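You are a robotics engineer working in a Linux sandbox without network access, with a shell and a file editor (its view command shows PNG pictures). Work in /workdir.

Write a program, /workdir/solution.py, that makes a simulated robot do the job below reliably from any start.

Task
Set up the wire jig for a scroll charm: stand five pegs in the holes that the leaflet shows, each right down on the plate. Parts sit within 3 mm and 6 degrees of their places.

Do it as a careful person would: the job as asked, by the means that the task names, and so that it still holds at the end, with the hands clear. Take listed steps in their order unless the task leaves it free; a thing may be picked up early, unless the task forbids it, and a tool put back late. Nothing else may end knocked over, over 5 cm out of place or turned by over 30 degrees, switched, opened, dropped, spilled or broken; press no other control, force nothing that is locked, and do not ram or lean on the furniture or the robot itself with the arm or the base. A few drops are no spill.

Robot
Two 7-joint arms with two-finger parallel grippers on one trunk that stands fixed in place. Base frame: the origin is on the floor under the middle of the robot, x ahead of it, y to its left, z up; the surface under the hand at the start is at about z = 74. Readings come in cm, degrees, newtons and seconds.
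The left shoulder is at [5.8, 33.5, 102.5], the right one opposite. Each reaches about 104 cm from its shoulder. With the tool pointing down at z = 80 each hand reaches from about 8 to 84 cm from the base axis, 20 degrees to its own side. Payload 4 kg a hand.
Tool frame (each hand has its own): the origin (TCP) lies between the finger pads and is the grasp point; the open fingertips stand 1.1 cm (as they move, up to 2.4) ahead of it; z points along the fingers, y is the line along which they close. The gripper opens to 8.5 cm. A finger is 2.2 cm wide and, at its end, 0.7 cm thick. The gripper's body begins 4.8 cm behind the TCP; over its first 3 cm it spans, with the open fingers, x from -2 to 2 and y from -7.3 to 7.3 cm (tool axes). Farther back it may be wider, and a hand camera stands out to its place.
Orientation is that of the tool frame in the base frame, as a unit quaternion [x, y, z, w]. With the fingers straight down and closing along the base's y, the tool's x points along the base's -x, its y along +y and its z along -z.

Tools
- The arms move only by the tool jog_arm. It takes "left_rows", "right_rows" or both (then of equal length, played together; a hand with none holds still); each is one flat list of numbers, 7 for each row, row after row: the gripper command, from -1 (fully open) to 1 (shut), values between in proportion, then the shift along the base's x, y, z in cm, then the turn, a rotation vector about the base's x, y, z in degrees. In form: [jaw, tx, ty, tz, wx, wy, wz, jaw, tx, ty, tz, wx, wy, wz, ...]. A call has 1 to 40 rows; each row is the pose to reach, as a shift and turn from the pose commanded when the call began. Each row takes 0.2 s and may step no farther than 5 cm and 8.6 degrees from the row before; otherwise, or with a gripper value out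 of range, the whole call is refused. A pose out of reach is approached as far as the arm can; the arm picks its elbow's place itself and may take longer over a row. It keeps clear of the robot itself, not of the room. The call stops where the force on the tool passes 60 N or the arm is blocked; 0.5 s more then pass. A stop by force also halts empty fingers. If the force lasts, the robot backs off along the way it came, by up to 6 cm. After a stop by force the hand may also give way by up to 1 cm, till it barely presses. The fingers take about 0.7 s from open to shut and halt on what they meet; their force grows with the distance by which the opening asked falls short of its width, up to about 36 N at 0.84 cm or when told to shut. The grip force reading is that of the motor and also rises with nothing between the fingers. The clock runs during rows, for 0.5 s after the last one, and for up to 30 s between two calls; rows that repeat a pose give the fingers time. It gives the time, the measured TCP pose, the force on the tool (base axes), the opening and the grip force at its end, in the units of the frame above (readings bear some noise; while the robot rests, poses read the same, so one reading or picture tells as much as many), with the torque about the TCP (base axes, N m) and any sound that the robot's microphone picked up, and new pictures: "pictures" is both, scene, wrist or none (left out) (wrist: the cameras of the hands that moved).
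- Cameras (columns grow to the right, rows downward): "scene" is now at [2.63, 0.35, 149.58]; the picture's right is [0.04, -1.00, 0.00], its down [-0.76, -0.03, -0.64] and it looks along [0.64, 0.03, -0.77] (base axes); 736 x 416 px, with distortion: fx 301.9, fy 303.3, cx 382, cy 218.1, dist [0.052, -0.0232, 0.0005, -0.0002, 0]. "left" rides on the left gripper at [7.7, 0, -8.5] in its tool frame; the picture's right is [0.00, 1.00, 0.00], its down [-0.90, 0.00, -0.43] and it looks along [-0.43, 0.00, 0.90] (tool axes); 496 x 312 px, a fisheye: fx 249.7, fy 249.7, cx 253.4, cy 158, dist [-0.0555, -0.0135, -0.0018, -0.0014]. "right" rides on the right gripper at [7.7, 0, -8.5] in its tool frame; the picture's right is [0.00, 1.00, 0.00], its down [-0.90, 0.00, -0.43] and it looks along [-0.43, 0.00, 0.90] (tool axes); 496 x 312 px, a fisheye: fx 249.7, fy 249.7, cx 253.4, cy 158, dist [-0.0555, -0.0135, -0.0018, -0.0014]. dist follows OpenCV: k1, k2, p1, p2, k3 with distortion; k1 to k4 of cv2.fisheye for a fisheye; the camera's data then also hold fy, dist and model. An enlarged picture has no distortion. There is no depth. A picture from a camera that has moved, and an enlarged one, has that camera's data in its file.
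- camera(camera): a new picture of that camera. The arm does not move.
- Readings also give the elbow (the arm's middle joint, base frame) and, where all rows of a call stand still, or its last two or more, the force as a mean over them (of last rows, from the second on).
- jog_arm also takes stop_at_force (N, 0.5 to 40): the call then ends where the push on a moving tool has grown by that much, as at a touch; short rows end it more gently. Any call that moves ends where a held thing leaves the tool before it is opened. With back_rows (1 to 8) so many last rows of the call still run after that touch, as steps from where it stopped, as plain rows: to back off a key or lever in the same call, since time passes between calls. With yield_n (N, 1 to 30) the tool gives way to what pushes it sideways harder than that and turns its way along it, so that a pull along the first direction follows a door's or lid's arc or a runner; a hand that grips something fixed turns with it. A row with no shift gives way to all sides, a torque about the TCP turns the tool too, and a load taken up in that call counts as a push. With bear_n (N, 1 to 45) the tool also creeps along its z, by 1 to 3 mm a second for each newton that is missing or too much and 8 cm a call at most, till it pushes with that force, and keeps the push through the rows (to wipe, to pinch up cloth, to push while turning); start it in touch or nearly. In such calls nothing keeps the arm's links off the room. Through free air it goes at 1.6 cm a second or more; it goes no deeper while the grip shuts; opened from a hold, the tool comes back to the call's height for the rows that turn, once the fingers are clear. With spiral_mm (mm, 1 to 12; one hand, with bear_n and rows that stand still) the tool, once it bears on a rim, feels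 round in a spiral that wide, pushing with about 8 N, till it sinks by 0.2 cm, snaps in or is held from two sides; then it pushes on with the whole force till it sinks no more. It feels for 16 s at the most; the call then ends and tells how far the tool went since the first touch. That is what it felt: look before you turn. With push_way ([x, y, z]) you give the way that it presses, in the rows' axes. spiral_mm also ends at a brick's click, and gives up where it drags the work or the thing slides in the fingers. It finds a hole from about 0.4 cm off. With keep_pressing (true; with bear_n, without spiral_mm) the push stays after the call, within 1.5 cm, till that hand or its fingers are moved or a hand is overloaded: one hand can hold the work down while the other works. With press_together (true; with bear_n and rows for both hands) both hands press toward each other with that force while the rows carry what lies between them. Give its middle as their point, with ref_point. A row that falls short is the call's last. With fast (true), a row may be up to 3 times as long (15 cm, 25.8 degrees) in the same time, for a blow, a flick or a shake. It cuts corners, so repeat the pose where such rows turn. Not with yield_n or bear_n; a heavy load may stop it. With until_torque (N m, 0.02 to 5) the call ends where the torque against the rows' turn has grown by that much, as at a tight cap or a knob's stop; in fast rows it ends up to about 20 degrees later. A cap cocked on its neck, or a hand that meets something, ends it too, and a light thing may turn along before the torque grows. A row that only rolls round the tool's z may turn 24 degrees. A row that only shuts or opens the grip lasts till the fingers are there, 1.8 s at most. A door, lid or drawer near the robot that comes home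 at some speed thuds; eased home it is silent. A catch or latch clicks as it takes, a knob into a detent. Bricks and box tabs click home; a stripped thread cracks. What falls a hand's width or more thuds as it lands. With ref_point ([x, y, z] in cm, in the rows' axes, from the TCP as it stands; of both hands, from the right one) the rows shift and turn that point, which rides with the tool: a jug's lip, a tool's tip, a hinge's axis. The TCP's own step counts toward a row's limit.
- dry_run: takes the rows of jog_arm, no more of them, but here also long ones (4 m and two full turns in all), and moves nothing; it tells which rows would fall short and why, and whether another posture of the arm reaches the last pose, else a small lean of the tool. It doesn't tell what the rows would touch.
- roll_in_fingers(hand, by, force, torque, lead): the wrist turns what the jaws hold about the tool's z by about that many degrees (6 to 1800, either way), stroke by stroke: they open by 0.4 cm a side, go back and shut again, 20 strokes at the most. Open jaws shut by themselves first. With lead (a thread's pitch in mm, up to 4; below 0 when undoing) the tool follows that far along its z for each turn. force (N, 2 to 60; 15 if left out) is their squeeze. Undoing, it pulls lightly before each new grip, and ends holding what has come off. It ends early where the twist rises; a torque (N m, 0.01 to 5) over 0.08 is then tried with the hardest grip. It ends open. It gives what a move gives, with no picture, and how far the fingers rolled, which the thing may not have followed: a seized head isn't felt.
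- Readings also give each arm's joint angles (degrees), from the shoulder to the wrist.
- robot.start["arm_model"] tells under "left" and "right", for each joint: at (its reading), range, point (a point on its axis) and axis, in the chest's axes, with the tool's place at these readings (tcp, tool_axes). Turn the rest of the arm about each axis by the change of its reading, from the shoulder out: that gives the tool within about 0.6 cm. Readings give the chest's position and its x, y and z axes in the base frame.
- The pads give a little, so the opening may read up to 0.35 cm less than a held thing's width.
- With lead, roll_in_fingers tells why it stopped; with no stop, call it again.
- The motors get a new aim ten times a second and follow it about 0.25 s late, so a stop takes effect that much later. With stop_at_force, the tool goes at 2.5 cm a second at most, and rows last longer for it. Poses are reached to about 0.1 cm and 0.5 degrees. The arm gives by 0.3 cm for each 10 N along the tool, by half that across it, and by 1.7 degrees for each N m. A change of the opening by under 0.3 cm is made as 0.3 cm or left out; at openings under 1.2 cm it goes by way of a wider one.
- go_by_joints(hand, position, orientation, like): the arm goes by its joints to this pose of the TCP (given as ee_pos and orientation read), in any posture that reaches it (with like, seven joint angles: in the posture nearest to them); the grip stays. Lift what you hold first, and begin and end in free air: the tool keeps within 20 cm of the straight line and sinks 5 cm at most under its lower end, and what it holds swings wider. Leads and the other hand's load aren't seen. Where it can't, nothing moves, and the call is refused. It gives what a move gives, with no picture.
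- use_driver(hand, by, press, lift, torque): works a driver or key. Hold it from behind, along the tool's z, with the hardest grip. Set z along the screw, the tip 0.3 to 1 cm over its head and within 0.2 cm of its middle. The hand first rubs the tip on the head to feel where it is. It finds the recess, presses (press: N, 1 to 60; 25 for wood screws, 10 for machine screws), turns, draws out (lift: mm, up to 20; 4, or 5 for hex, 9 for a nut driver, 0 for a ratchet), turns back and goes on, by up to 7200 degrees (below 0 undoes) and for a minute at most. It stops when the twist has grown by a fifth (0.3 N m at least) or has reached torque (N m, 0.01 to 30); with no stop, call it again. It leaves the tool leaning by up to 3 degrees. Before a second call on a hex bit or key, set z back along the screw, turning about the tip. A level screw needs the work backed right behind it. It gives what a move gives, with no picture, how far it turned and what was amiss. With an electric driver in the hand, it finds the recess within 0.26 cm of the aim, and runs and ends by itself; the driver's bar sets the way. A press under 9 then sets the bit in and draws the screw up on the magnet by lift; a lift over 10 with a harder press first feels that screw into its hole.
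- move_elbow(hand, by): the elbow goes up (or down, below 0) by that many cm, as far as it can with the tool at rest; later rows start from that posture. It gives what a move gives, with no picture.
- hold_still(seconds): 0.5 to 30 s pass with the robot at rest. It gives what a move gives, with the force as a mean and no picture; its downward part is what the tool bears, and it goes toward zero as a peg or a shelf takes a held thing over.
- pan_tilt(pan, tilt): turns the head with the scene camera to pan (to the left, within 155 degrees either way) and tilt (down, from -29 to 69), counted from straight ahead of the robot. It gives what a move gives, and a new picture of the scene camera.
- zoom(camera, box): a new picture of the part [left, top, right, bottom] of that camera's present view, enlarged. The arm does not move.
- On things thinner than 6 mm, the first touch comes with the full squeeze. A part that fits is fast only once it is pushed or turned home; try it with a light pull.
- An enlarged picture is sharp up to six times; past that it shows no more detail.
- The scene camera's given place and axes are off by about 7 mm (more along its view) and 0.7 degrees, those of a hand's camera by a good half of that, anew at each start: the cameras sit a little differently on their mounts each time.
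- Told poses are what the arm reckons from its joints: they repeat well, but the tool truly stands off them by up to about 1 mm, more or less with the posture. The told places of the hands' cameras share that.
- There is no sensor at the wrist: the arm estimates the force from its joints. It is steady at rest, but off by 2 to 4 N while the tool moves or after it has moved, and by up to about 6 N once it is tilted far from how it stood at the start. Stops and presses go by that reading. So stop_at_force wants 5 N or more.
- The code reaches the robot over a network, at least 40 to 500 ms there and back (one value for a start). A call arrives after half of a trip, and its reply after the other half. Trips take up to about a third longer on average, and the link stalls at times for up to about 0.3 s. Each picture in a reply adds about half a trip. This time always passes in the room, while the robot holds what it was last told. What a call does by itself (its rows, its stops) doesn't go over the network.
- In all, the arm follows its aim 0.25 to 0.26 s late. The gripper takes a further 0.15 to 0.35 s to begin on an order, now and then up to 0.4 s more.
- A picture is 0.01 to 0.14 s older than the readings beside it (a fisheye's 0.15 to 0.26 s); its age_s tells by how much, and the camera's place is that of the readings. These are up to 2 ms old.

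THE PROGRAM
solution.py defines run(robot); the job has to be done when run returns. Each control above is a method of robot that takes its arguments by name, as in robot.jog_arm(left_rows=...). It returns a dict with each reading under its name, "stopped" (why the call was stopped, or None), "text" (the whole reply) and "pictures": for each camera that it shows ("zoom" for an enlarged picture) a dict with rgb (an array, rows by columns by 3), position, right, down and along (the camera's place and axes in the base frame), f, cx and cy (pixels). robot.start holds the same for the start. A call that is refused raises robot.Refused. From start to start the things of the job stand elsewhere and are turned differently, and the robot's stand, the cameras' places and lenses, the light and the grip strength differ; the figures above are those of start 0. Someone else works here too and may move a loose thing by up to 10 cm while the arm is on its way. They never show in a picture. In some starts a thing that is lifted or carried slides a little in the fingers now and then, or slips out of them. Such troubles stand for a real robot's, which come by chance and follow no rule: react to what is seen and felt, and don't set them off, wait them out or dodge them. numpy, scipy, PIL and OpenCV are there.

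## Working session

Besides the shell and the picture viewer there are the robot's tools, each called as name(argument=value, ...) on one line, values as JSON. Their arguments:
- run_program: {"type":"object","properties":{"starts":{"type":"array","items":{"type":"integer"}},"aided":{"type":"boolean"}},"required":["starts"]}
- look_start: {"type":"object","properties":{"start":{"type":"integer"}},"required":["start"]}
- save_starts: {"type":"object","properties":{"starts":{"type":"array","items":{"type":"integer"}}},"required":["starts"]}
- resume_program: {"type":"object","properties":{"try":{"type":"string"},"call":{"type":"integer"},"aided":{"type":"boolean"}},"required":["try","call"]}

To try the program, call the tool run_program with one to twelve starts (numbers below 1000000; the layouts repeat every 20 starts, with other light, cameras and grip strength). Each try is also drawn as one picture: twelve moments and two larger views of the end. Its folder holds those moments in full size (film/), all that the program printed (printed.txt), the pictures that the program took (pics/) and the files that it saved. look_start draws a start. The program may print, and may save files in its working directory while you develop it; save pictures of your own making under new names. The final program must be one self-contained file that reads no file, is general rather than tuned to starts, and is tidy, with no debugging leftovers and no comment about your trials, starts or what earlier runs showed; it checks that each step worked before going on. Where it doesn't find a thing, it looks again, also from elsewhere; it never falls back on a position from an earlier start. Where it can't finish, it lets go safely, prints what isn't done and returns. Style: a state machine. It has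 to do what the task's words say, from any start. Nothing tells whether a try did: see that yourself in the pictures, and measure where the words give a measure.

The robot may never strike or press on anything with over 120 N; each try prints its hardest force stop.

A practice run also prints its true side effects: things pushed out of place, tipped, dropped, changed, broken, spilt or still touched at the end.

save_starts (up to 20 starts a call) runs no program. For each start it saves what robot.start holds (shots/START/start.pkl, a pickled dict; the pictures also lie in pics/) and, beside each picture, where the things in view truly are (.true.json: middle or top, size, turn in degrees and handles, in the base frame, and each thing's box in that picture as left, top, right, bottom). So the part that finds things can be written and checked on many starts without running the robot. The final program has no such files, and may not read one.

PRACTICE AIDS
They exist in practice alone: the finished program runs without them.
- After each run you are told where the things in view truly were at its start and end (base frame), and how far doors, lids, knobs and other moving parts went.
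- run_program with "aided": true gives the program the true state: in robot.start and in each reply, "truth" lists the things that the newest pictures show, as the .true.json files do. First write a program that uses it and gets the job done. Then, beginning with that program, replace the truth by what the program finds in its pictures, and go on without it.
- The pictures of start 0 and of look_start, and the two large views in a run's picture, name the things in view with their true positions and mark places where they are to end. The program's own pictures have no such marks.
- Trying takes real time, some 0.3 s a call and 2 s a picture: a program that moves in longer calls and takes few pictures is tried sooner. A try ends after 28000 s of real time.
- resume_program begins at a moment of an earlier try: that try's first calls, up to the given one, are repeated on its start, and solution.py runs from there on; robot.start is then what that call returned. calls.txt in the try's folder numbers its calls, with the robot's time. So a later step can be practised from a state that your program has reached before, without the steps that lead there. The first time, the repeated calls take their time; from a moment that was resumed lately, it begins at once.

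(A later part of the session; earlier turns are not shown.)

```bash
cd /workdir/dev; ls -la; cat build.sh; wc -l p*.py; cat p1_view.py p2_hand.py
```

```text
total 152
drwxr-xr-x 2 agent agent  4096 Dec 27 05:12 .
drwxr-xr-x 7 agent agent  4096 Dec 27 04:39 ..
-rw-r--r-- 1 agent agent    71 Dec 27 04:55 build.sh
-rw-r--r-- 1 agent agent   944 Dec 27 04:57 dbg.py
-rw-r--r-- 1 agent agent   310 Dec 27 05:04 fits.py
-rw-r--r-- 1 agent agent 28998 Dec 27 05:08 lib.py
-rw-r--r-- 1 agent agent  8019 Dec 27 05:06 p1_view.py
-rw-r--r-- 1 agent agent  2957 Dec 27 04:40 p2_hand.py
-rw-r--r-- 1 agent agent 12072 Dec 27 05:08 p3_peg.py
-rw-r--r-- 1 agent agent  5950 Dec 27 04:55 p4_jig.py
-rw-r--r-- 1 agent agent  8385 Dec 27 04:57 p5_job.py
-rw-r--r-- 1 agent agent   650 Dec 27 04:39 t1.py
-rw-r--r-- 1 agent agent  1554 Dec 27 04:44 t2.py
-rw-r--r-- 1 agent agent   861 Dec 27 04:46 t3.py
-rw-r--r-- 1 agent agent  1062 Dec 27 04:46 t4.py
-rw-r--r-- 1 agent agent  1133 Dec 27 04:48 t5.py
-rw-r--r-- 1 agent agent   660 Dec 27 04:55 t6.py
-rw-r--r-- 1 agent agent   869 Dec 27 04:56 t7.py
-rw-r--r-- 1 agent agent  2304 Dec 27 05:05 t8.py
-rw-r--r-- 1 agent agent  1127 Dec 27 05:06 t9.py
-rw-r--r-- 1 agent agent  1228 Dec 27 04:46 util.py
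-rw-r--r-- 1 agent agent  1835 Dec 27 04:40 x1.py
-rw-r--r-- 1 agent agent  1583 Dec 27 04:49 x2.py
-rw-r--r-- 1 agent agent  1535 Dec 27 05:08 x3.py
-rw-r--r-- 1 agent agent  1022 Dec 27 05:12 x4.py
cd /workdir/dev
cat p1_view.py p2_hand.py p3_peg.py p4_jig.py > lib.py
  183 p1_view.py
   66 p2_hand.py
  234 p3_peg.py
  128 p4_jig.py
  196 p5_job.py
  807 total
import cv2
import numpy as np
from numpy.lib.stride_tricks import sliding_window_view
from scipy.optimize import least_squares
from scipy.spatial import cKDTree
from scipy.spatial.transform import Rotation

UP = np.array([0.0, 0.0, 1.0])
TABLE = 74.0
GRID, PEG_COUNT = 5, 5
NODES = np.array([(col, row) for row in range(GRID) for col in range(GRID)], float)


def unit(v):
    v = np.asarray(v, float)
    return v / np.linalg.norm(v, axis=-1, keepdims=True)


def turn(vector_deg):
    return Rotation.from_rotvec(np.radians(vector_deg)).as_matrix()


def turn_between(a, b):
    """Rotation vector (degrees, base axes) that takes the axes a to the axes b."""
    return np.degrees(Rotation.from_matrix(b @ a.T).as_rotvec())


class View:
    """A picture with its camera; `mount` corrects the camera's told place and axes."""

    def __init__(self, picture, mount=None):
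        self.rgb = np.asarray(picture["rgb"])
        self.fx, self.fy = picture["f"], picture.get("fy", picture["f"])
        self.cx, self.cy = picture["cx"], picture["cy"]
        self.model, self.dist = picture.get("model"), picture.get("dist")
        axes = np.array([picture["right"], picture["down"], picture["along"]], float).T
        self.told_axes = Rotation.from_matrix(axes).as_matrix()
        self.told_place = np.array(picture["position"], float)
        self.remount(np.zeros(6) if mount is None else mount)

    def remount(self, mount):
        self.place = self.told_place + self.told_axes @ mount[:3]
        self.axes = self.told_axes @ turn(mount[3:])

    def project(self, points):
        c = (np.asarray(points, float) - self.place) @ self.axes
        if self.model == "fisheye":
            r = np.maximum(np.hypot(c[..., 0], c[..., 1]), 1e-9)
            a = np.minimum(np.arctan2(r, c[..., 2]), 1.35)
            k = self.dist
            gain = a * (1 + k[0] * a**2 + k[1] * a**4 + k[2] * a**6 + k[3] * a**8) / r
            x, y = c[..., 0] * gain, c[..., 1] * gain
        else:
            depth = np.maximum(c[..., 2], 1e-3)
            x, y = c[..., 0] / depth, c[..., 1] / depth
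            if self.model:
                k1, k2, p1, p2, k3 = self.dist
                s = np.minimum(x * x + y * y, 2.5)
                gain = 1 + k1 * s + k2 * s**2 + k3 * s**3
                x, y = (x * gain + 2 * p1 * x * y + p2 * (s + 2 * x * x),
                        y * gain + p1 * (s + 2 * y * y) + 2 * p2 * x * y)
        return np.stack([self.cx + self.fx * x, self.cy + self.fy * y], -1)

    def rays(self, pixels):
        p = np.asarray(pixels, float)
        xy = np.stack([(p[..., 0] - self.cx) / self.fx, (p[..., 1] - self.cy) / self.fy], -1)
        if self.model:
            undo = cv2.fisheye.undistortPoints if self.model == "fisheye" else cv2.undistortPoints
            xy = undo(xy.reshape(-1, 1, 2), np.eye(3), np.array(self.dist, float)).reshape(xy.shape)
        return unit(np.concatenate([xy, np.ones_like(xy[..., :1])], -1) @ self.axes.T)

    def on_level(self, pixels, z):
        rays = self.rays(pixels)
        return self.place + rays * ((z - self.place[2]) / np.minimum(rays[..., 2:], -1e-3))

    def scale(self, point):
        """Pixels per cm at a point."""
        return self.fx / max((np.asarray(point) - self.place) @ self.axes[:, 2], 1.0)

    def holds(self, pixels, margin=0):
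        h, w = self.rgb.shape[:2]
        p = np.asarray(pixels)
        return ((p[..., 0] >= margin) & (p[..., 0] <= w - 1 - margin)
                & (p[..., 1] >= margin) & (p[..., 1] <= h - 1 - margin))


def sample(image, pixels):
    """Interpolated picture values at an array of pixel places."""
    p = np.asarray(pixels, np.float32)
    maps = p if p.ndim == 3 else p.reshape(1, -1, 2)
    out = cv2.remap(np.asarray(image, np.float32), maps, None, cv2.INTER_LINEAR,
                    borderMode=cv2.BORDER_REPLICATE)
    return out.reshape(p.shape[:-1] + image.shape[2:])


def disc(radius):
    size = 2 * max(int(round(radius)), 1) + 1
    return cv2.getStructuringElement(cv2.MORPH_ELLIPSE, (size, size))


def warp(homography, points):
    p = np.asarray(points, float)
    return cv2.perspectiveTransform(p.reshape(-1, 1, 2), homography).reshape(p.shape)


def dark_dots(rgb, radius):
    """Middles of small, solid, dark ellipses of roughly this radius in pixels."""
    grey = cv2.GaussianBlur(rgb.astype(np.float32).mean(2), (0, 0), max(0.15 * radius, 0.6))
    size = 2 * int(1.9 * radius + 1) + 1
    ground = cv2.morphologyEx(grey, cv2.MORPH_CLOSE, np.ones((size, size), np.uint8))
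    depth = 1 - grey / np.maximum(ground, 1)
    count, labels, stats, _ = cv2.connectedComponentsWithStats((depth > 0.25).astype(np.uint8))
    dots = []
    for i in range(1, count):
        x, y, w, h, area = stats[i]
        if not 0.5 * radius**2 < area < 9 * radius**2 or max(w, h) > 4 * radius + 2:
            continue
        if x < 2 or y < 2 or x + w > rgb.shape[1] - 2 or y + h > rgb.shape[0] - 2:
            continue
        rows, cols = np.nonzero(labels[y:y + h, x:x + w] == i)
        spread = np.linalg.eigvalsh(np.cov(np.stack([cols, rows]), bias=True) + np.eye(2) / 12)
        if area < 0.92 * 4 * np.pi * np.sqrt(spread.prod()) or spread[1] > 12 * spread[0]:
            continue
        weight = depth[y + rows, x + cols]
        weight = np.minimum(weight, 0.7 * weight.max()) - 0.24
        if weight.min() > 0:
            dots.append([x + np.average(cols, weights=weight), y + np.average(rows, weights=weight)])
    return np.array(dots).reshape(-1, 2)


def lattices(dots, least):
    """Homographies from (column, row) to pixels of the 5 x 5 grids among the dots."""
    found, used = [], np.zeros(len(dots), bool)
    if len(dots) < least:
        return found
    tree = cKDTree(dots)
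    span = np.array([(i, j) for i in range(-4, 5) for j in range(-4, 5)], float)
    for seed in range(len(dots)):
        if used[seed]:
            continue
        steps = dots[tree.query(dots[seed], 5)[1][1:]] - dots[seed]
        a = steps[0]
        across = [s for s in steps[1:] if abs(unit(s) @ unit(a)) < 0.5]
        if not across:
            continue
        b = across[0]
        if a[0] * b[1] - a[1] * b[0] > 0:
            a, b = b, a
        fit = np.array([[a[0], b[0], dots[seed, 0]], [a[1], b[1], dots[seed, 1]], [0, 0, 1]])
        step = np.linalg.norm(steps[0])
        for reach, slack in ((1, 0.18), (2, 0.18), (3, 0.14), (4, 0.1), (4, 0.06)):
            nodes = span[np.abs(span).max(1) <= reach]
            miss, index = tree.query(warp(fit, nodes))
            nodes, index = nodes[miss < slack * step], index[miss < slack * step]
            fit = cv2.findHomography(nodes, dots[index])[0] if len(nodes) >= 6 else None
            if fit is None:
                break
        if fit is None:
            continue
        inside = [((nodes >= low) & (nodes < low + GRID)).all(1) for low in NODES - 4]
        counts = np.sum(inside, 1)
        best = int(counts.argmax())
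        if counts[best] >= least and (counts == counts[best]).sum() == 1:
            used[index] = True
            found.append(cv2.findHomography(nodes[inside[best]] - NODES[best] + 4, dots[index[inside[best]]])[0])
    return found


def marked_lattices(rgb, radii, least):
    """Grids with a red corner mark, numbered so that hole A1 is next to the mark."""
    quarter = np.array([[0, -1, GRID - 1], [1, 0, 0], [0, 0, 1]], float)
    patch = np.mgrid[-1.1:-0.5:7j, -1.1:-0.5:7j].reshape(2, -1).T
    found = []
    for radius in radii:
        for fit in lattices(dark_dots(rgb, radius), least):
            turns = [fit @ np.linalg.matrix_power(quarter, k) for k in range(4)]
            colours = [sample(rgb, warp(t, patch)) + 1 for t in turns]
            red = [np.mean(c[:, 0] > 1.9 * c[:, 1:].max(1)) for c in colours]
            fit = turns[int(np.argmax(red))]
            known = any(np.abs(warp(fit, NODES) - warp(f, NODES)).max() < 5 for f in found)
            if max(red) > 0.15 and not known:
                found.append(fit)
    return found


def tool_axes(yaw, lean):
    """Fingers down, leaning `lean` degrees away from the camera's side, turned by `yaw`."""
    return turn([0, 0, yaw]) @ turn([0, -lean, 0]) @ np.diag([-1.0, 1.0, -1.0])


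class Hand:
    """One arm with its gripper and camera."""

    def __init__(self, robot, name):
        self.robot, self.name = robot, name
        self.side = 1 if name == "left" else -1
        self.jaw = -1.0
        self.mount = np.zeros(6)
        self.note(robot.start)
        self.lens = View(robot.start["pictures"][name])
        self.eye = (self.lens.told_place - self.place) @ self.axes
        self.eye_axes = self.axes.T @ self.lens.told_axes

    def note(self, reply):
        self.place = np.array(reply[self.name + "_ee_pos"], float)
        self.axes = Rotation.from_quat(reply[self.name + "_orientation"]).as_matrix()
        self.gap = reply[self.name + "_finger_gap"]
        self.force = np.array(reply[self.name + "_force"], float)
        self.stopped = reply.get("stopped")
        return reply

    def jog(self, rows, **options):
        flat = [float(v) for row in rows for v in row]
        return self.note(self.robot.jog_arm(**{self.name + "_rows": flat}, **options))

    def rows_to(self, place, axes=None, step=3.0):
        """Rows along a straight line that start and end gently."""
        shift = np.asarray(place, float) - self.place
        spin = np.zeros(3) if axes is None else turn_between(self.axes, axes)
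        count = int(np.ceil(1.3 * max(np.linalg.norm(shift) / step, np.linalg.norm(spin) / 7.5, 0.5)))
        t = np.arange(1, min(count, 39) + 1) / min(count, 39)
        t = 0.5 * t + 0.5 * t * t * (3 - 2 * t)
        return [[self.jaw, *(shift * s), *(spin * s)] for s in [*t, 1.0]]

    def move(self, place, axes=None, step=3.0, **options):
        return self.jog(self.rows_to(place, axes, step), **options)

    def set_gap(self, gap):
        self.jaw = float(np.clip(1 - gap / 4.25, -1, 1))
        return self.jog([[self.jaw, 0, 0, 0, 0, 0, 0]] * 2)

    def look(self):
        return View(self.robot.camera(camera=self.name)["pictures"][self.name], self.mount)

    def zoom(self, point, half):
        """An enlarged picture that reaches `half` cm to each side of a point."""
        self.lens.told_place = self.place + self.axes @ self.eye
        self.lens.told_axes = self.axes @ self.eye_axes
        self.lens.remount(self.mount)
        return View(zoom_on(self.robot, self.name, self.lens, point, half, half), self.mount)


def zoom_on(robot, camera, view, point, half_wide, half_high):
    h, w = view.rgb.shape[:2]
    half = np.array([half_wide, half_high]) * view.fx / np.linalg.norm(point - view.place)
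    half = np.clip(half, 15, [w / 2 - 1, h / 2 - 1])
    middle = np.clip(view.project(point), half, np.array([w - 1, h - 1]) - half)
    box = [int(round(v)) for v in (*(middle - half), *(middle + half))]
    return robot.zoom(camera=camera, box=box)["pictures"]["zoom"]
```

```bash
cd /workdir/dev; cat p3_peg.py
```

```text
# The kit's pegs: diameter in cm and hue in degrees.
KIT = {"red": (3.0, 0), "purple": (2.7, 272), "blue": (2.4, 217), "green": (2.0, 125),
       "yellow": (1.6, 47), "black": (1.3, None)}
BODY, CHAMFER, SEAT = 1.96, 0.1, 0.04
PIN, PIN_RADIUS, TAPER, TIP_RADIUS = 1.06, 0.23, 0.12, 0.11


def likeness(rgb, colour, light):
    """0 to 1 for each pixel: how much it looks like the peg; `light` is the table's colour."""
    even = np.asarray(rgb, np.float32) * np.float32(TABLE_TINT / light)
    hsv = cv2.cvtColor(even.reshape(1, -1, 3), cv2.COLOR_RGB2HSV).reshape(even.shape)
    hue, sat, value = hsv[..., 0], hsv[..., 1], hsv[..., 2]

    def ramp(x, zero, one):
        return np.clip((x - zero) / (one - zero), 0, 1)

    if colour == "black":
        return ramp(value, 0.54, 0.36) * ramp(sat * value, 0.18, 0.11)
    off = np.abs((hue - KIT[colour][1] + 180) % 360 - 180)
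    if colour == "yellow":
        return ramp(off, 11, 6) * ramp(sat, 0.42, 0.62)
    wide = {"red": 18, "green": 45}.get(colour, 28)
    return ramp(off, wide, 0.6 * wide) * ramp(sat, 0.2, 0.4) * ramp(sat * value, 0.02, 0.06)


TABLE_TINT = np.array([1.0, 0.97, 0.85])


def table_light(view):
    """The colour of the bright, pale surface that fills much of a wide picture."""
    pixels = view.rgb[::3, ::3].reshape(-1, 3).astype(float)
    top = pixels.max(1)
    pale = pixels[(pixels.min(1) > 0.6 * top) & (top > 0.7 * np.percentile(top, 85))]
    return np.maximum(np.median(pale if len(pale) > 50 else pixels, 0), 20)


class Peg:
    """A peg's pose: `foot` is the middle of its body's underside, `axis` points to its top."""

    def __init__(self, colour, foot, axis=UP):
        self.colour, self.radius = colour, 0.498 * KIT[colour][0]
        self.foot, self.axis = np.array(foot, float), unit(axis)
        self.score = 0.0

    def at(self, height):
        return self.foot + height * self.axis

    def tilt(self):
        return np.degrees(np.arccos(np.clip(self.axis[2], -1, 1)))

    def across(self):
        a = unit(np.cross(self.axis, np.eye(3)[np.abs(self.axis).argmin()]))
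        return a, np.cross(self.axis, a)

    def outline(self, view):
        """Convex outline of the body in a picture."""
        a, b = self.across()
        t = np.linspace(0, 2 * np.pi, 24, endpoint=False)[:, None]
        ring = np.cos(t) * a + np.sin(t) * b
        rims = ((0, self.radius), (BODY - CHAMFER, self.radius), (BODY, self.radius - CHAMFER))
        points = np.concatenate([self.at(h) + r * ring for h, r in rims])
        return cv2.convexHull(view.project(points).astype(np.float32))

    def edges(self, eye, with_pin):
        """Visible edge points, their directions, and their kind: 1 outline, 0 crease, 2 pin."""
        a, b = self.across()
        r, slope = self.radius, np.degrees(np.arctan2(PIN_RADIUS - TIP_RADIUS, TAPER))
        rims = [(0, r, -90, 0, 56, 1), (BODY - CHAMFER, r, 0, 45, 56, 1), (BODY, r - CHAMFER, 45, 90, 56, 1)]
        walls = [(0.1, BODY - CHAMFER - 0.1, r, 10, 1)]
        if with_pin:
            rims += [(-PIN, TIP_RADIUS, -90, -slope, 14, 2), (TAPER - PIN, PIN_RADIUS, -slope, 0, 14, 2)]
            walls += [(TAPER - PIN, -0.05, PIN_RADIUS, 7, 2)]
        points, ways, kinds = [], [], []
        for height, radius, below, above, count, kind in rims:
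            t = np.linspace(0, 2 * np.pi, count, endpoint=False)[:, None]
            out = np.cos(t) * a + np.sin(t) * b
            p = self.at(height) + radius * out
            sight = unit(eye - p)
            lower, upper = [np.sum((np.cos(e) * out + np.sin(e) * self.axis) * sight, 1) > 0
                            for e in np.radians([below, above])]
            keep = (lower ^ upper) if kind == 2 else (lower | upper)
            points.append(p[keep])
            ways.append(np.cross(self.axis, out)[keep])
            kinds.append(np.where(lower & upper, 0, kind)[keep])
        toward = eye - self.foot
        toward = toward - (toward @ self.axis) * self.axis
        far = np.linalg.norm(toward)
        for low, high, radius, count, kind in walls:
            for side in (-1, 1) if far > 1.5 * r else ():
                c = radius / far
                out = c * toward / far + side * np.sqrt(1 - c * c) * np.cross(self.axis, toward / far)
                points.append(self.at(np.linspace(low, high, count)[:, None]) + radius * out)
                ways.append(np.tile(self.axis, (count, 1)))
                kinds.append(np.full(count, kind))
        points, ways, kinds = map(np.concatenate, (points, ways, kinds))
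        line = points[:, None] + unit(eye - points)[:, None] * np.arange(0.05, 4, 0.08)[:, None] - self.foot
        height = line @ self.axis
        inside = (height > 0) & (height < BODY) & (np.sum(line**2, -1) - height**2 < (r + 0.03)**2)
        keep = ~((kinds == 2) & inside.any(1))
        return points[keep], ways[keep], kinds[keep]


class PegPicture:
    """A view made ready for finding the edges of the peg of one colour."""

    def __init__(self, view, colour, light, hidden=None):
        self.view, self.hidden = view, hidden
        smooth = cv2.GaussianBlur(view.rgb.astype(np.float32), (0, 0), 1.0)
        self.like = likeness(smooth, colour, light)
        self.layers = np.dstack([smooth, self.like])

    def match(self, peg, with_pin, reach):
        """Edge points of the model, their normals, and the edges found within `reach` cm."""
        points, ways, kinds = peg.edges(self.view.place, with_pin)
        pixels = self.view.project(points)
        keep = self.view.holds(pixels, 4)
        if self.hidden:
            keep &= ~self.hidden(points)
        points, ways, kinds, pixels = points[keep], ways[keep], kinds[keep], pixels[keep]
        if len(points) < 8:
            return None
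        along = unit(self.view.project(points + 0.01 * ways) - pixels + 1e-9)
        normals = along[:, ::-1] * [1, -1]
        outward = np.sum(normals * (pixels - self.view.project(peg.at(BODY / 2))), 1)
        normals *= np.where(outward < 0, -1, 1)[:, None]
        span = max(int(reach * self.view.scale(peg.foot)), 2)
        deep = max(int(0.16 * self.view.scale(peg.foot)), 4)
        steps = np.arange(-span - deep, span + 4)
        lines = pixels[:, None] + normals[:, None] * steps[:, None]
        profile = sum(sample(self.layers, lines + k * along[:, None]) for k in (-1.5, 0, 1.5)) / 3
        inner = sliding_window_view(profile[:, :-6, 3], deep - 2, axis=1).min(2)
        profile, steps = profile[:, deep - 3:], steps[deep - 3:]
        outer = profile[:, 6:, 3]
        change = np.linalg.norm(profile[:, 4:-2, :3] - profile[:, 2:-4, :3], axis=2)
        contrast = change / (profile[:, 3:-3, :3].mean(2) + 25)
        rim = (kinds == 1)[:, None]
        gain = np.where(rim, 0.3 + 0.7 * inner * (1 - 0.6 * outer), 1.0)
        gain = np.where((kinds == 0)[:, None], 0.2 + 0.8 * np.maximum(inner, outer), gain)
        merit = np.sqrt(np.minimum(contrast, 0.3)) * gain * np.exp(-0.5 * (steps[3:-3] / span)**2)
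        merit[:, 1:-1] *= (change[:, 1:-1] >= change[:, :-2]) & (change[:, 1:-1] >= change[:, 2:])
        best = merit[:, 1:-1].argmax(1) + 1
        line = np.arange(len(best))
        left, mid, right = (change[line, best + k] for k in (-1, 0, 1))
        offset = steps[3:-3][best] + np.clip(0.5 * (left - right) / np.minimum(left - 2 * mid + right, -1e-6), -1, 1)
        weight = np.clip((contrast[line, best] - 0.04) / 0.16, 0, 1) * gain[line, best] * (merit[line, best] > 0)
        return points, normals, pixels, offset, weight * np.where(kinds == 0, 0.6, 1.0), kinds


def fit_peg(start, pictures, with_pin, give, reaches=(0.4, 0.3, 0.2, 0.12, 0.08, 0.05, 0.04)):
    """Fit a peg to its edges. `give` is the doubt about the start: cm along x, y, z, and degrees."""
    peg = Peg(start.colour, start.foot, start.axis)
    firm = 1 / np.array([*give[:3], *np.radians([give[3]] * 2)])
    for reach in reaches:
        a, b = peg.across()
        pivot = peg.at(BODY / 2)
        leaned = np.cross(start.axis, peg.axis)
        drift = np.array([*(pivot - start.at(BODY / 2)), leaned @ a, leaned @ b])
        rows, misses, weights, slacks = [], [], [], []
        for picture in pictures:
            found = picture.match(peg, with_pin, reach)
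            if found is None:
                continue
            points, normals, pixels, offset, weight, _ = found
            moves = [*np.eye(3), np.cross(a, points - pivot), np.cross(b, points - pivot)]
            rows.append(np.stack([np.sum((picture.view.project(points + 1e-3 * m) - pixels) * normals, 1) / 1e-3
                                  for m in moves], 1))
            misses.append(offset)
            weights.append(weight)
            slacks.append(np.full(len(offset), max(0.25 * reach * picture.view.scale(peg.foot), 0.6)))
        if not rows:
            return peg
        rows, misses, weights, slacks = map(np.concatenate, (rows, misses, weights, slacks))
        step = np.zeros(5)
        for widen in (3, 2, 1, 1, 1):
            trust = weights / (1 + ((misses - rows @ step) / (widen * slacks))**2) / (3 * slacks)**2
            step = np.linalg.solve(rows.T @ (rows * trust[:, None]) + np.diag(firm**2),
                                   rows.T @ (misses * trust) - firm**2 * drift)
        axis = unit(peg.axis + np.cross(step[3] * a + step[4] * b, peg.axis))
        peg = Peg(peg.colour, pivot + step[:3] - axis * BODY / 2, axis)
        peg.score = float(np.mean(weights * np.exp(-0.5 * ((misses - rows @ step) / (1.5 * slacks))**2)))
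    return peg


def blobs(mask):
    """Middle and area of each connected part of a mask."""
    count, _, stats, middles = cv2.connectedComponentsWithStats(mask.astype(np.uint8))
    return [(middles[i], stats[i, cv2.CC_STAT_AREA]) for i in range(1, count)]


def peg_spots(view, colour, light):
    """Places a little above the table where the picture has a patch of the peg's colour and size."""
    like = likeness(cv2.GaussianBlur(view.rgb.astype(np.float32), (0, 0), 0.8), colour, light)
    h, w = like.shape
    width = KIT[colour][0]
    scale = view.fx / np.linalg.norm(view.on_level([w / 2, h / 2], TABLE + 2) - view.place)
    mask = cv2.morphologyEx((like > 0.5).astype(np.uint8), cv2.MORPH_OPEN, disc(0.16 * width * scale))
    spots = []
    for middle, area in blobs(mask):
        spot = view.on_level(middle, TABLE + 2)
        pixels = view.fx / np.linalg.norm(spot - view.place) if view.model == "fisheye" else view.scale(spot)
        share = area / pixels**2 / (0.8 * width * BODY + 0.45 * width**2)
        if 0.3 < share < 1.9 and 30 < spot[0] < 90 and abs(spot[1]) < 60:
            spots.append(spot)
    return spots


def filled(peg, picture):
    """How much more the inside of the peg's outline has its colour than a band round it."""
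    inside = np.zeros(picture.like.shape, np.uint8)
    cv2.fillConvexPoly(inside, np.round(peg.outline(picture.view)).astype(np.int32), 1)
    band = cv2.distanceTransform(1 - inside, cv2.DIST_L2, 3) / picture.view.scale(peg.foot)
    band = (band > 0.05) & (band < 0.3)
    if not inside.any() or not band.any():
        return 0.0
    return float(picture.like[inside > 0].mean() - 0.5 * picture.like[band].mean())


def identify(colour, middle, pictures):
    """The best fit of a peg that stands, leans or lies about this middle, or None."""
    def tried(tilt, heading):
        axis = turn([0, 0, heading]) @ turn([0, tilt, 0]) @ UP
        peg = fit_peg(Peg(colour, middle - axis * BODY / 2, axis), pictures, tilt > 0, (1.5, 1.5, 1.5, 20),
                      (0.6, 0.5, 0.4, 0.3, 0.2, 0.12, 0.08, 0.05, 0.04))
        peg.fill = min(filled(peg, p) for p in pictures)
        return peg

    best = tried(0, 0)
    if best.tilt() > 6 or best.score < 0.36 or best.fill < 0.6:
        others = [tried(tilt, heading) for tilt, step in ((40, 45), (90, 30), (135, 60), (180, 360))
                  for heading in range(0, 360, step)]
        best = max([best] + others, key=lambda peg: peg.score * peg.fill)
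    return best if best.score > 0.22 and best.fill > 0.4 else None
```

```bash
cd /workdir/dev; cat p4_jig.py
```

```text
PITCH, HOLE_RADIUS = 2.2, 0.25


class Jig:
    """The plate: the middle of its top, and the heading in which its rows count up."""

    def __init__(self, middle, heading):
        self.middle, self.heading = np.array(middle, float), heading

    def holes(self, nodes=NODES):
        n = (np.asarray(nodes, float) - GRID // 2) * PITCH
        local = np.stack([n[..., 1], -n[..., 0], 0 * n[..., 0]], -1)
        return self.middle + local @ turn([0, 0, self.heading]).T

    def dots(self, view):
        return dark_dots(view.rgb, HOLE_RADIUS * view.scale(self.middle))

    def whole_grid(self, view):
        """Numbers and pixels of the holes, in a picture that shows the grid from side to side."""
        dots = self.dots(view)
        if len(dots) == 0:
            return None
        flat = view.on_level(dots, self.middle[2])[:, :2]
        for fit in lattices(flat, 14):
            shift = warp(fit, NODES[12]) - self.middle[:2]
            miss, index = cKDTree(flat).query(self.holes()[:, :2] + shift)
            seen = miss < 0.6
            if seen.sum() >= 14:
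                return np.nonzero(seen)[0], dots[index[seen]]
        return None

    def offset_in(self, view):
        """By how much a close picture shows the plate off its known place, or None."""
        dots, holes = self.dots(view), self.holes()
        if len(dots) < 3:
            return None
        offset = np.zeros(3)
        for slack in (0.35, 0.1, 0.04):
            miss, index = cKDTree(dots).query(view.project(holes + offset))
            seen = miss < slack * view.scale(self.middle)
            if seen.sum() < 3:
                return None
            offset = least_squares(lambda d: np.append(view.project(holes[seen] + d) - dots[index[seen]], d * 3),
                                   offset, loss="soft_l1", f_scale=0.4).x
        return offset


def find_jig(view):
    """The real plate in a picture of the scene camera: a level, square grid with the right pitch."""
    radius = HOLE_RADIUS * view.scale(view.on_level(np.array(view.rgb.shape[1::-1]) / 2, TABLE))
    for fit in marked_lattices(view.rgb, (0.9 * radius, 0.65 * radius), 16):
        holes = view.on_level(warp(fit, NODES), TABLE + 2.4).reshape(GRID, GRID, 3)
        rows = (holes[-1] - holes[0]).mean(0) / (GRID - 1)
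        columns = (holes[:, -1] - holes[:, 0]).mean(0) / (GRID - 1)
        if np.linalg.norm(rows + np.cross(columns, UP)) < 0.2 and abs(np.linalg.norm(rows) - PITCH) < 0.15:
            return Jig(holes.mean((0, 1)), np.degrees(np.arctan2(rows[1], rows[0])))
    return None


def calibrate(sights, jig):
    """The camera's mount and the plate's place that explain all sights of the holes; the error in pixels."""
    def misses(x):
        holes = Jig(x[6:9], x[9]).holes()
        out = []
        for view, numbers, pixels in sights:
            view.remount(x[:6])
            out.append((view.project(holes[numbers]) - pixels).ravel())
        return np.concatenate(out + [7 * x[:6]])

    fit = least_squares(misses, [0, 0, 0, 0, 0, 0, *jig.middle, jig.heading])
    return fit.x[:6], Jig(fit.x[6:9], fit.x[9]), float(np.sqrt(np.mean(fit.fun[:-6]**2)))


def drawing_spots(view, light):
    """Pixels round which small patches of the pegs' colours crowd, the most crowded first."""
    smooth = cv2.GaussianBlur(view.rgb.astype(np.float32), (0, 0), 0.8)
    cm = view.fx / 105
    patches = np.array([middle for colour in KIT if colour != "black"
                        for middle, area in blobs(likeness(smooth, colour, light) > 0.5)
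                        if 0.2 * cm**2 < area < 7 * cm**2]).reshape(-1, 2)
    spots = []
    while len(patches) >= 3:
        near = np.linalg.norm(patches[:, None] - patches, axis=2) < 5.5 * cm
        crowd = near[near.sum(1).argmax()]
        if crowd.sum() < 3:
            break
        spots.append((patches[crowd].min(0) + patches[crowd].max(0)) / 2)
        patches = patches[~crowd]
    return spots


def sheet_patches(view, fit, light, low, high):
    """Solid patches of each peg colour on a part of the leaflet: (colour, middle, size), in hole pitches."""
    step = 0.04
    grid = np.stack(np.meshgrid(np.arange(low[0], high[0], step), np.arange(low[1], high[1], step)), -1)
    flat = cv2.GaussianBlur(sample(view.rgb, warp(fit, grid)), (0, 0), 1.0)
    patches = []
    for colour in KIT:
        mask = cv2.morphologyEx((likeness(flat, colour, light) > 0.4).astype(np.uint8), cv2.MORPH_OPEN, disc(4.4))
        count, _, stats, middles = cv2.connectedComponentsWithStats(mask)
        for i in range(1, count):
            if stats[i, 4] > 0.6 * stats[i, 2] * stats[i, 3]:
                patches.append((colour, np.array(low) + step * middles[i], step * stats[i, 2:4]))
    return patches


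def read_top_view(view, fit, light):
    """{colour: (column, row)} if this grid is the leaflet's view from above, where pegs are discs on holes."""
    pattern = {}
    for colour, middle, size in sheet_patches(view, fit, light, (-0.8, -0.8), (GRID - 0.2, GRID - 0.2)):
        node = np.round(middle)
        if np.abs(middle - node).max() < 0.12 and np.abs(size - KIT[colour][0] / PITCH).max() < 0.25:
            pattern[colour] = (int(node[0]), int(node[1]))
    return pattern if len(set(pattern.values())) == len(pattern) == PEG_COUNT else None


def read_steps(view, fit, light, pattern):
    """The pegs in the order of the row of part icons that heads the leaflet's steps, or None."""
    icons = [(colour, middle) for colour, middle, size in sheet_patches(view, fit, light, (-18, 7), (10, 17))
             if colour in pattern and 1.0 < size[1] < 1.9 and 0.4 < size[0] < 1.6]
    for _, (_, level) in sorted(icons, key=lambda icon: -icon[1][1]):
        row = [(middle[0], colour) for colour, middle in icons if abs(middle[1] - level) < 0.4]
        order = [colour for x, colour in sorted(row)]
        if sorted(order) == sorted(pattern):
            return order
    return None
```

```bash
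cd /workdir/dev; cat p5_job.py; cat dbg.py; cat util.py; cat fits.py
```

```text
LEAN = 25.0
CARRY = 81.3


def fingertip(gap):
    """How far the fingertips stand ahead of the TCP at this opening."""
    return np.interp(gap, [0, 3, 5, 7, 8.5], [2.4, 2.35, 2.1, 1.65, 1.1])


def behind_fingers(hand):
    """A test for points whose line of sight passes through or close by a finger."""
    place, axes, gap = hand.place, hand.axes, hand.gap
    eye = hand.eye + hand.eye_axes @ hand.mount[:3]

    def hidden(points):
        local = (points - place) @ axes
        line = local[:, None] + unit(local - eye)[:, None] * np.arange(-3, 2, 0.1)[:, None]
        x, y, z = np.abs(line[..., 0]), np.abs(line[..., 1]), line[..., 2]
        return ((x < 1.15) & (y > gap / 2 - 0.06) & (y < gap / 2 + 0.8) & (z < fingertip(gap) + 0.05)).any(1)

    return hidden


class Job:
    def __init__(self, robot):
        self.robot = robot
        self.hands = [Hand(robot, "left"), Hand(robot, "right")]
        self.done = []

    def park(self, hand):
        if hand.place[2] < 88:
            hand.move([*hand.place[:2], 88])
        hand.jaw = -1.0
        hand.move([42, 42 * hand.side, 100], tool_axes(0, 0), step=4)

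    def scene_zoom(self, point, half):
        return View(zoom_on(self.robot, "scene", self.scene, np.array(point, float), half, 0.56 * half))

    def picture(self, hand, point, half):
        return PegPicture(hand.zoom(point, half), self.colour, hand.light, behind_fingers(hand))

    def survey(self):
        for hand in self.hands:
            self.park(hand)
        self.scene = View(self.robot.pan_tilt(pan=0, tilt=45)["pictures"]["scene"])
        self.light = table_light(self.scene)
        view = self.scene_zoom([66, 0, TABLE], 45)
        self.jig = find_jig(view)
        self.spots = {c: sorted(peg_spots(view, c, self.light), key=lambda s: s[0]) for c in KIT}
        return self.read_leaflet

    def read_leaflet(self):
        wide = self.scene_zoom([88, 0, TABLE + 11], 42)
        for pixel in sorted(drawing_spots(wide, self.light), key=lambda p: -p[1]):
            close = self.scene_zoom(wide.place + 105 * wide.rays(pixel), 20)
            for fit in marked_lattices(close.rgb, (0.15 * close.fx / 105, 0.21 * close.fx / 105), 15):
                self.pattern = read_top_view(close, fit, self.light)
                if self.pattern:
                    whole = cv2.findHomography(NODES, wide.project(close.place + close.rays(warp(fit, NODES))))[0]
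                    self.order = read_steps(wide, whole, self.light, self.pattern)
                    print(self.pattern, self.order)
                    return self.calibrate

    def calibrate(self):
        for hand in self.hands:
            sights = []
            for yaw, lean, distance in ((25, 20, 24), (0, 5, 24), (-30, 20, 24), (0, 30, 20)):
                axes = tool_axes(-yaw * hand.side, lean)
                hand.move(self.jig.middle - axes @ (hand.eye + distance * hand.eye_axes[:, 2]), axes)
                if not sights:
                    hand.light = table_light(hand.look())
                view = hand.zoom(self.jig.middle, 7.5)
                seen = self.jig.whole_grid(view)
                if seen:
                    sights.append((view, *seen))
            hand.mount, hand.jig, error = calibrate(sights, self.jig)
            self.jig = hand.jig
            print(hand.name, len(sights), hand.mount, hand.jig.middle, hand.jig.heading, error, hand.light)
            self.park(hand)
        self.hand = self.hands[0]
        return self.next_peg

    def next_peg(self):
        todo = [c for c in self.order if c not in self.done]
        if not todo:
            self.park(self.hand)
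            self.scene_zoom(self.jig.middle, 18)
            return None
        self.colour = todo[0]
        self.spot = self.spots[self.colour][0]
        hand = self.hands[int(self.spot[1] < 0)]
        if hand is not self.hand:
            self.park(self.hand)
        self.hand = hand
        return self.find_peg

    def find_peg(self):
        hand = self.hand
        axes = tool_axes(0, 15)
        hand.jaw = -1.0
        hand.move(self.spot - axes @ (hand.eye + 22 * hand.eye_axes[:, 2]), axes)
        spots = peg_spots(hand.look(), self.colour, hand.light)
        print(self.colour, 'spots', spots)
        for spot in sorted(spots, key=lambda s: np.linalg.norm(s - self.spot))[:4]:
            picture = self.picture(hand, spot, 3.8)
            peg = identify(self.colour, spot, [picture])
            if peg:
                show('seen', peg, picture, False)
                self.peg, self.pictures = peg, [picture]
                return self.grasp
        self.done.append(self.colour)
        return self.next_peg

    def grasp(self):
        hand, peg = self.hand, self.peg
        axes = tool_axes(0, LEAN)
        width = 2 * peg.radius
        hold = axes @ [0.4, 0, fingertip(width)]
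        hand.jaw = 1 - (width + 1.6) / 4.25
        hand.move(peg.at(0.65) - hold + 3 * UP, axes)
        picture = self.picture(hand, peg.at(1), 3)
        peg = fit_peg(peg, self.pictures + [picture], False, (1, 1, 1, 5))
        show('near', peg, picture, False)
        hand.move(peg.at(0.65) - hold, axes, step=0.5, stop_at_force=7)
        print('   at', hand.place, hand.stopped)
        hand.set_gap(0)
        picture = self.picture(hand, peg.at(0.7), 2.6)
        held = fit_peg(peg, [picture], False, (0.3, 0.3, 0.3, 5))
        show('gripped', held, picture, False, hand)
        self.note_grip(held)
        hand.move(hand.place + 1.5 * UP, step=0.6)
        if hand.stopped: print('   STOP', hand.stopped)
        hand.move(hand.place + (CARRY - self.in_hand().foot[2]) * UP)
        if hand.stopped: print('   STOP', hand.stopped)
        return self.carry

    def note_grip(self, peg):
        hand = self.hand
        self.grip = Peg(self.colour, (peg.foot - hand.place) @ hand.axes, peg.axis @ hand.axes)

    def in_hand(self):
        hand = self.hand
        return Peg(self.colour, hand.place + hand.axes @ self.grip.foot, hand.axes @ self.grip.axis)

    def carry(self):
        hand = self.hand
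        self.hole = hand.jig.holes(self.pattern[self.colour])
        hand.move(hand.place + [*self.hole[:2], CARRY] - self.in_hand().foot)
        if hand.stopped: print('   STOP', hand.stopped)
        if hand.gap < 0.8:
            print('   LOST')
            hand.look()
            self.done.append(self.colour)
            return self.next_peg
        picture = self.picture(hand, self.in_hand().at(0.7), 2.6)
        peg = fit_peg(self.in_hand(), [picture], True, (0.5, 0.5, 0.5, 10))
        show('carried', peg, picture, True, hand)
        self.note_grip(peg)
        hand.move(hand.place + self.hole + (PIN + 0.4) * UP - peg.foot, step=1.5)
        if hand.stopped: print('   STOP', hand.stopped)
        for _ in range(4):
            offset = hand.jig.offset_in(hand.zoom(self.hole, 6))
            picture = self.picture(hand, self.in_hand().at(0.7), 2.6)
            peg = fit_peg(self.in_hand(), [picture], True, (0.5, 0.5, 0.5, 10))
            show('hover', peg, picture, True, hand)
            self.note_grip(peg)
            miss = self.hole + offset + 0.3 * UP - peg.at(-PIN)
            print('   offset', offset, 'miss', miss)
            if np.linalg.norm(miss[:2]) < 0.035:
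                break
            hand.move(hand.place + miss)
        seat = hand.place + (self.hole + offset - peg.foot)[2] * UP
        f0 = hand.force
        hand.move(seat - 0.35 * UP, step=0.15, stop_at_force=7)
        print('   INSERT', hand.place - seat, hand.force - f0, (hand.stopped or '')[:20])
        offset = hand.jig.offset_in(hand.zoom(self.hole, 6))
        picture = self.picture(hand, self.in_hand().at(0.7), 2.6)
        peg = fit_peg(self.in_hand(), [picture], False, (0.5, 0.5, 0.5, 10))
        show('seated', peg, picture, False, hand)
        print('   seated vs hole', peg.foot - self.hole - offset)
        hand.set_gap(2 * peg.radius + 1.2)
        hand.move(hand.place + 5 * UP, step=1.5)
        picture = self.picture(hand, self.hole + UP, 3)
        peg = fit_peg(Peg(self.colour, self.hole), [picture], False, (0.3, 0.3, 0.3, 5))
        show('left', peg, picture, False)
        print('   left vs hole', peg.foot - self.hole)
        self.done.append(self.colour)
        return self.next_peg


def run(robot):
    state = Job(robot).survey
    while state:
        state = state()


np.set_printoptions(precision=3, suppress=True, linewidth=200)
_n = [0]
def show(tag, peg, pic, with_pin, hand=None):
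    _n[0] += 1
    extra = ''
    if hand:
        ax = peg.axis @ hand.axes
        extra = f' | in hand {(peg.foot - hand.place) @ hand.axes} lean {np.degrees(np.arctan2(-ax[0], -ax[2])):.1f} roll {np.degrees(np.arcsin(ax[1])):.1f} gap {hand.gap}'
    print(f'   #{_n[0]} {tag} {peg.colour} {peg.foot} ax {peg.axis} score {peg.score:.2f} fill {filled(peg, pic):.2f}{extra}')
    im = (255 * (pic.view.rgb / 255.) ** 0.7).astype(np.uint8)
    m = pic.match(peg, with_pin, 0.05)
    if m is not None:
        for p, o, w in zip(m[2], m[3], m[4]):
            cv2.circle(im, tuple(int(round(v * 16)) for v in p), 20, (0, 255, 0) if abs(o) < 1.2 and w > 0.2 else (255, 0, 255), -1, cv2.LINE_AA, 4)
    cv2.putText(im, f'{_n[0]} {tag}', (4, 22), 0, 0.8, (255, 255, 0), 2)
    cv2.imwrite(f'fit_{_n[0]:03d}.jpg', im[..., ::-1])
import json, cv2, numpy as np, glob
def load(path):
    path=path[:-4] if path.endswith('.png') else path
    d=json.load(open(path+'.json')); d['rgb']=cv2.imread(path+'.png')[...,::-1].copy()
    return d
def save(name, rgb): cv2.imwrite('/workdir/pics/'+name, np.ascontiguousarray(np.clip(rgb,0,255).astype(np.uint8)[...,::-1]))
def montage(ims, cols, scale=1):
    h=max(i.shape[0] for i in ims); w=max(i.shape[1] for i in ims)
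    rows=(len(ims)+cols-1)//cols
    M=np.zeros((rows*h,cols*w,3),np.uint8)
    for k,i in enumerate(ims):
        if i.ndim==2: i=np.dstack([i]*3)
        M[k//cols*h:k//cols*h+i.shape[0],k%cols*w:k%cols*w+i.shape[1]]=i
    return M if scale==1 else cv2.resize(M,None,fx=scale,fy=scale,interpolation=cv2.INTER_AREA)
def draw(pic, peg, with_pin, k=1):
    im=cv2.resize(pic.view.rgb,None,fx=k,fy=k,interpolation=cv2.INTER_CUBIC) if k!=1 else pic.view.rgb.copy()
    im=(255*(im/255.)**0.7).astype(np.uint8)
    m=pic.match(peg,with_pin,0.05)
    if m is not None:
        for p,o,w,kind in zip(m[2],m[3],m[4],m[5]):
            good=abs(o)<1.2 and w>0.2
            cv2.circle(im,tuple(int(round(v*16)) for v in (p+0.5)*k-0.5),20,(0,255,0) if good else (255,0,255),-1,cv2.LINE_AA,4)
    return im
import sys
from util import *
run=sys.argv[1]; ids=[int(a) for a in sys.argv[2:]]
ims=[cv2.imread(glob.glob(f'/workdir/runs/{run}/**/fit_{i:03d}.jpg',recursive=True)[0])[...,::-1] for i in ids]
save('m.png',montage(ims,min(len(ims),3 if len(ims)<=6 else 4),1 if len(ims)<=3 else 0.8 if len(ims)<=6 else 0.65))
```

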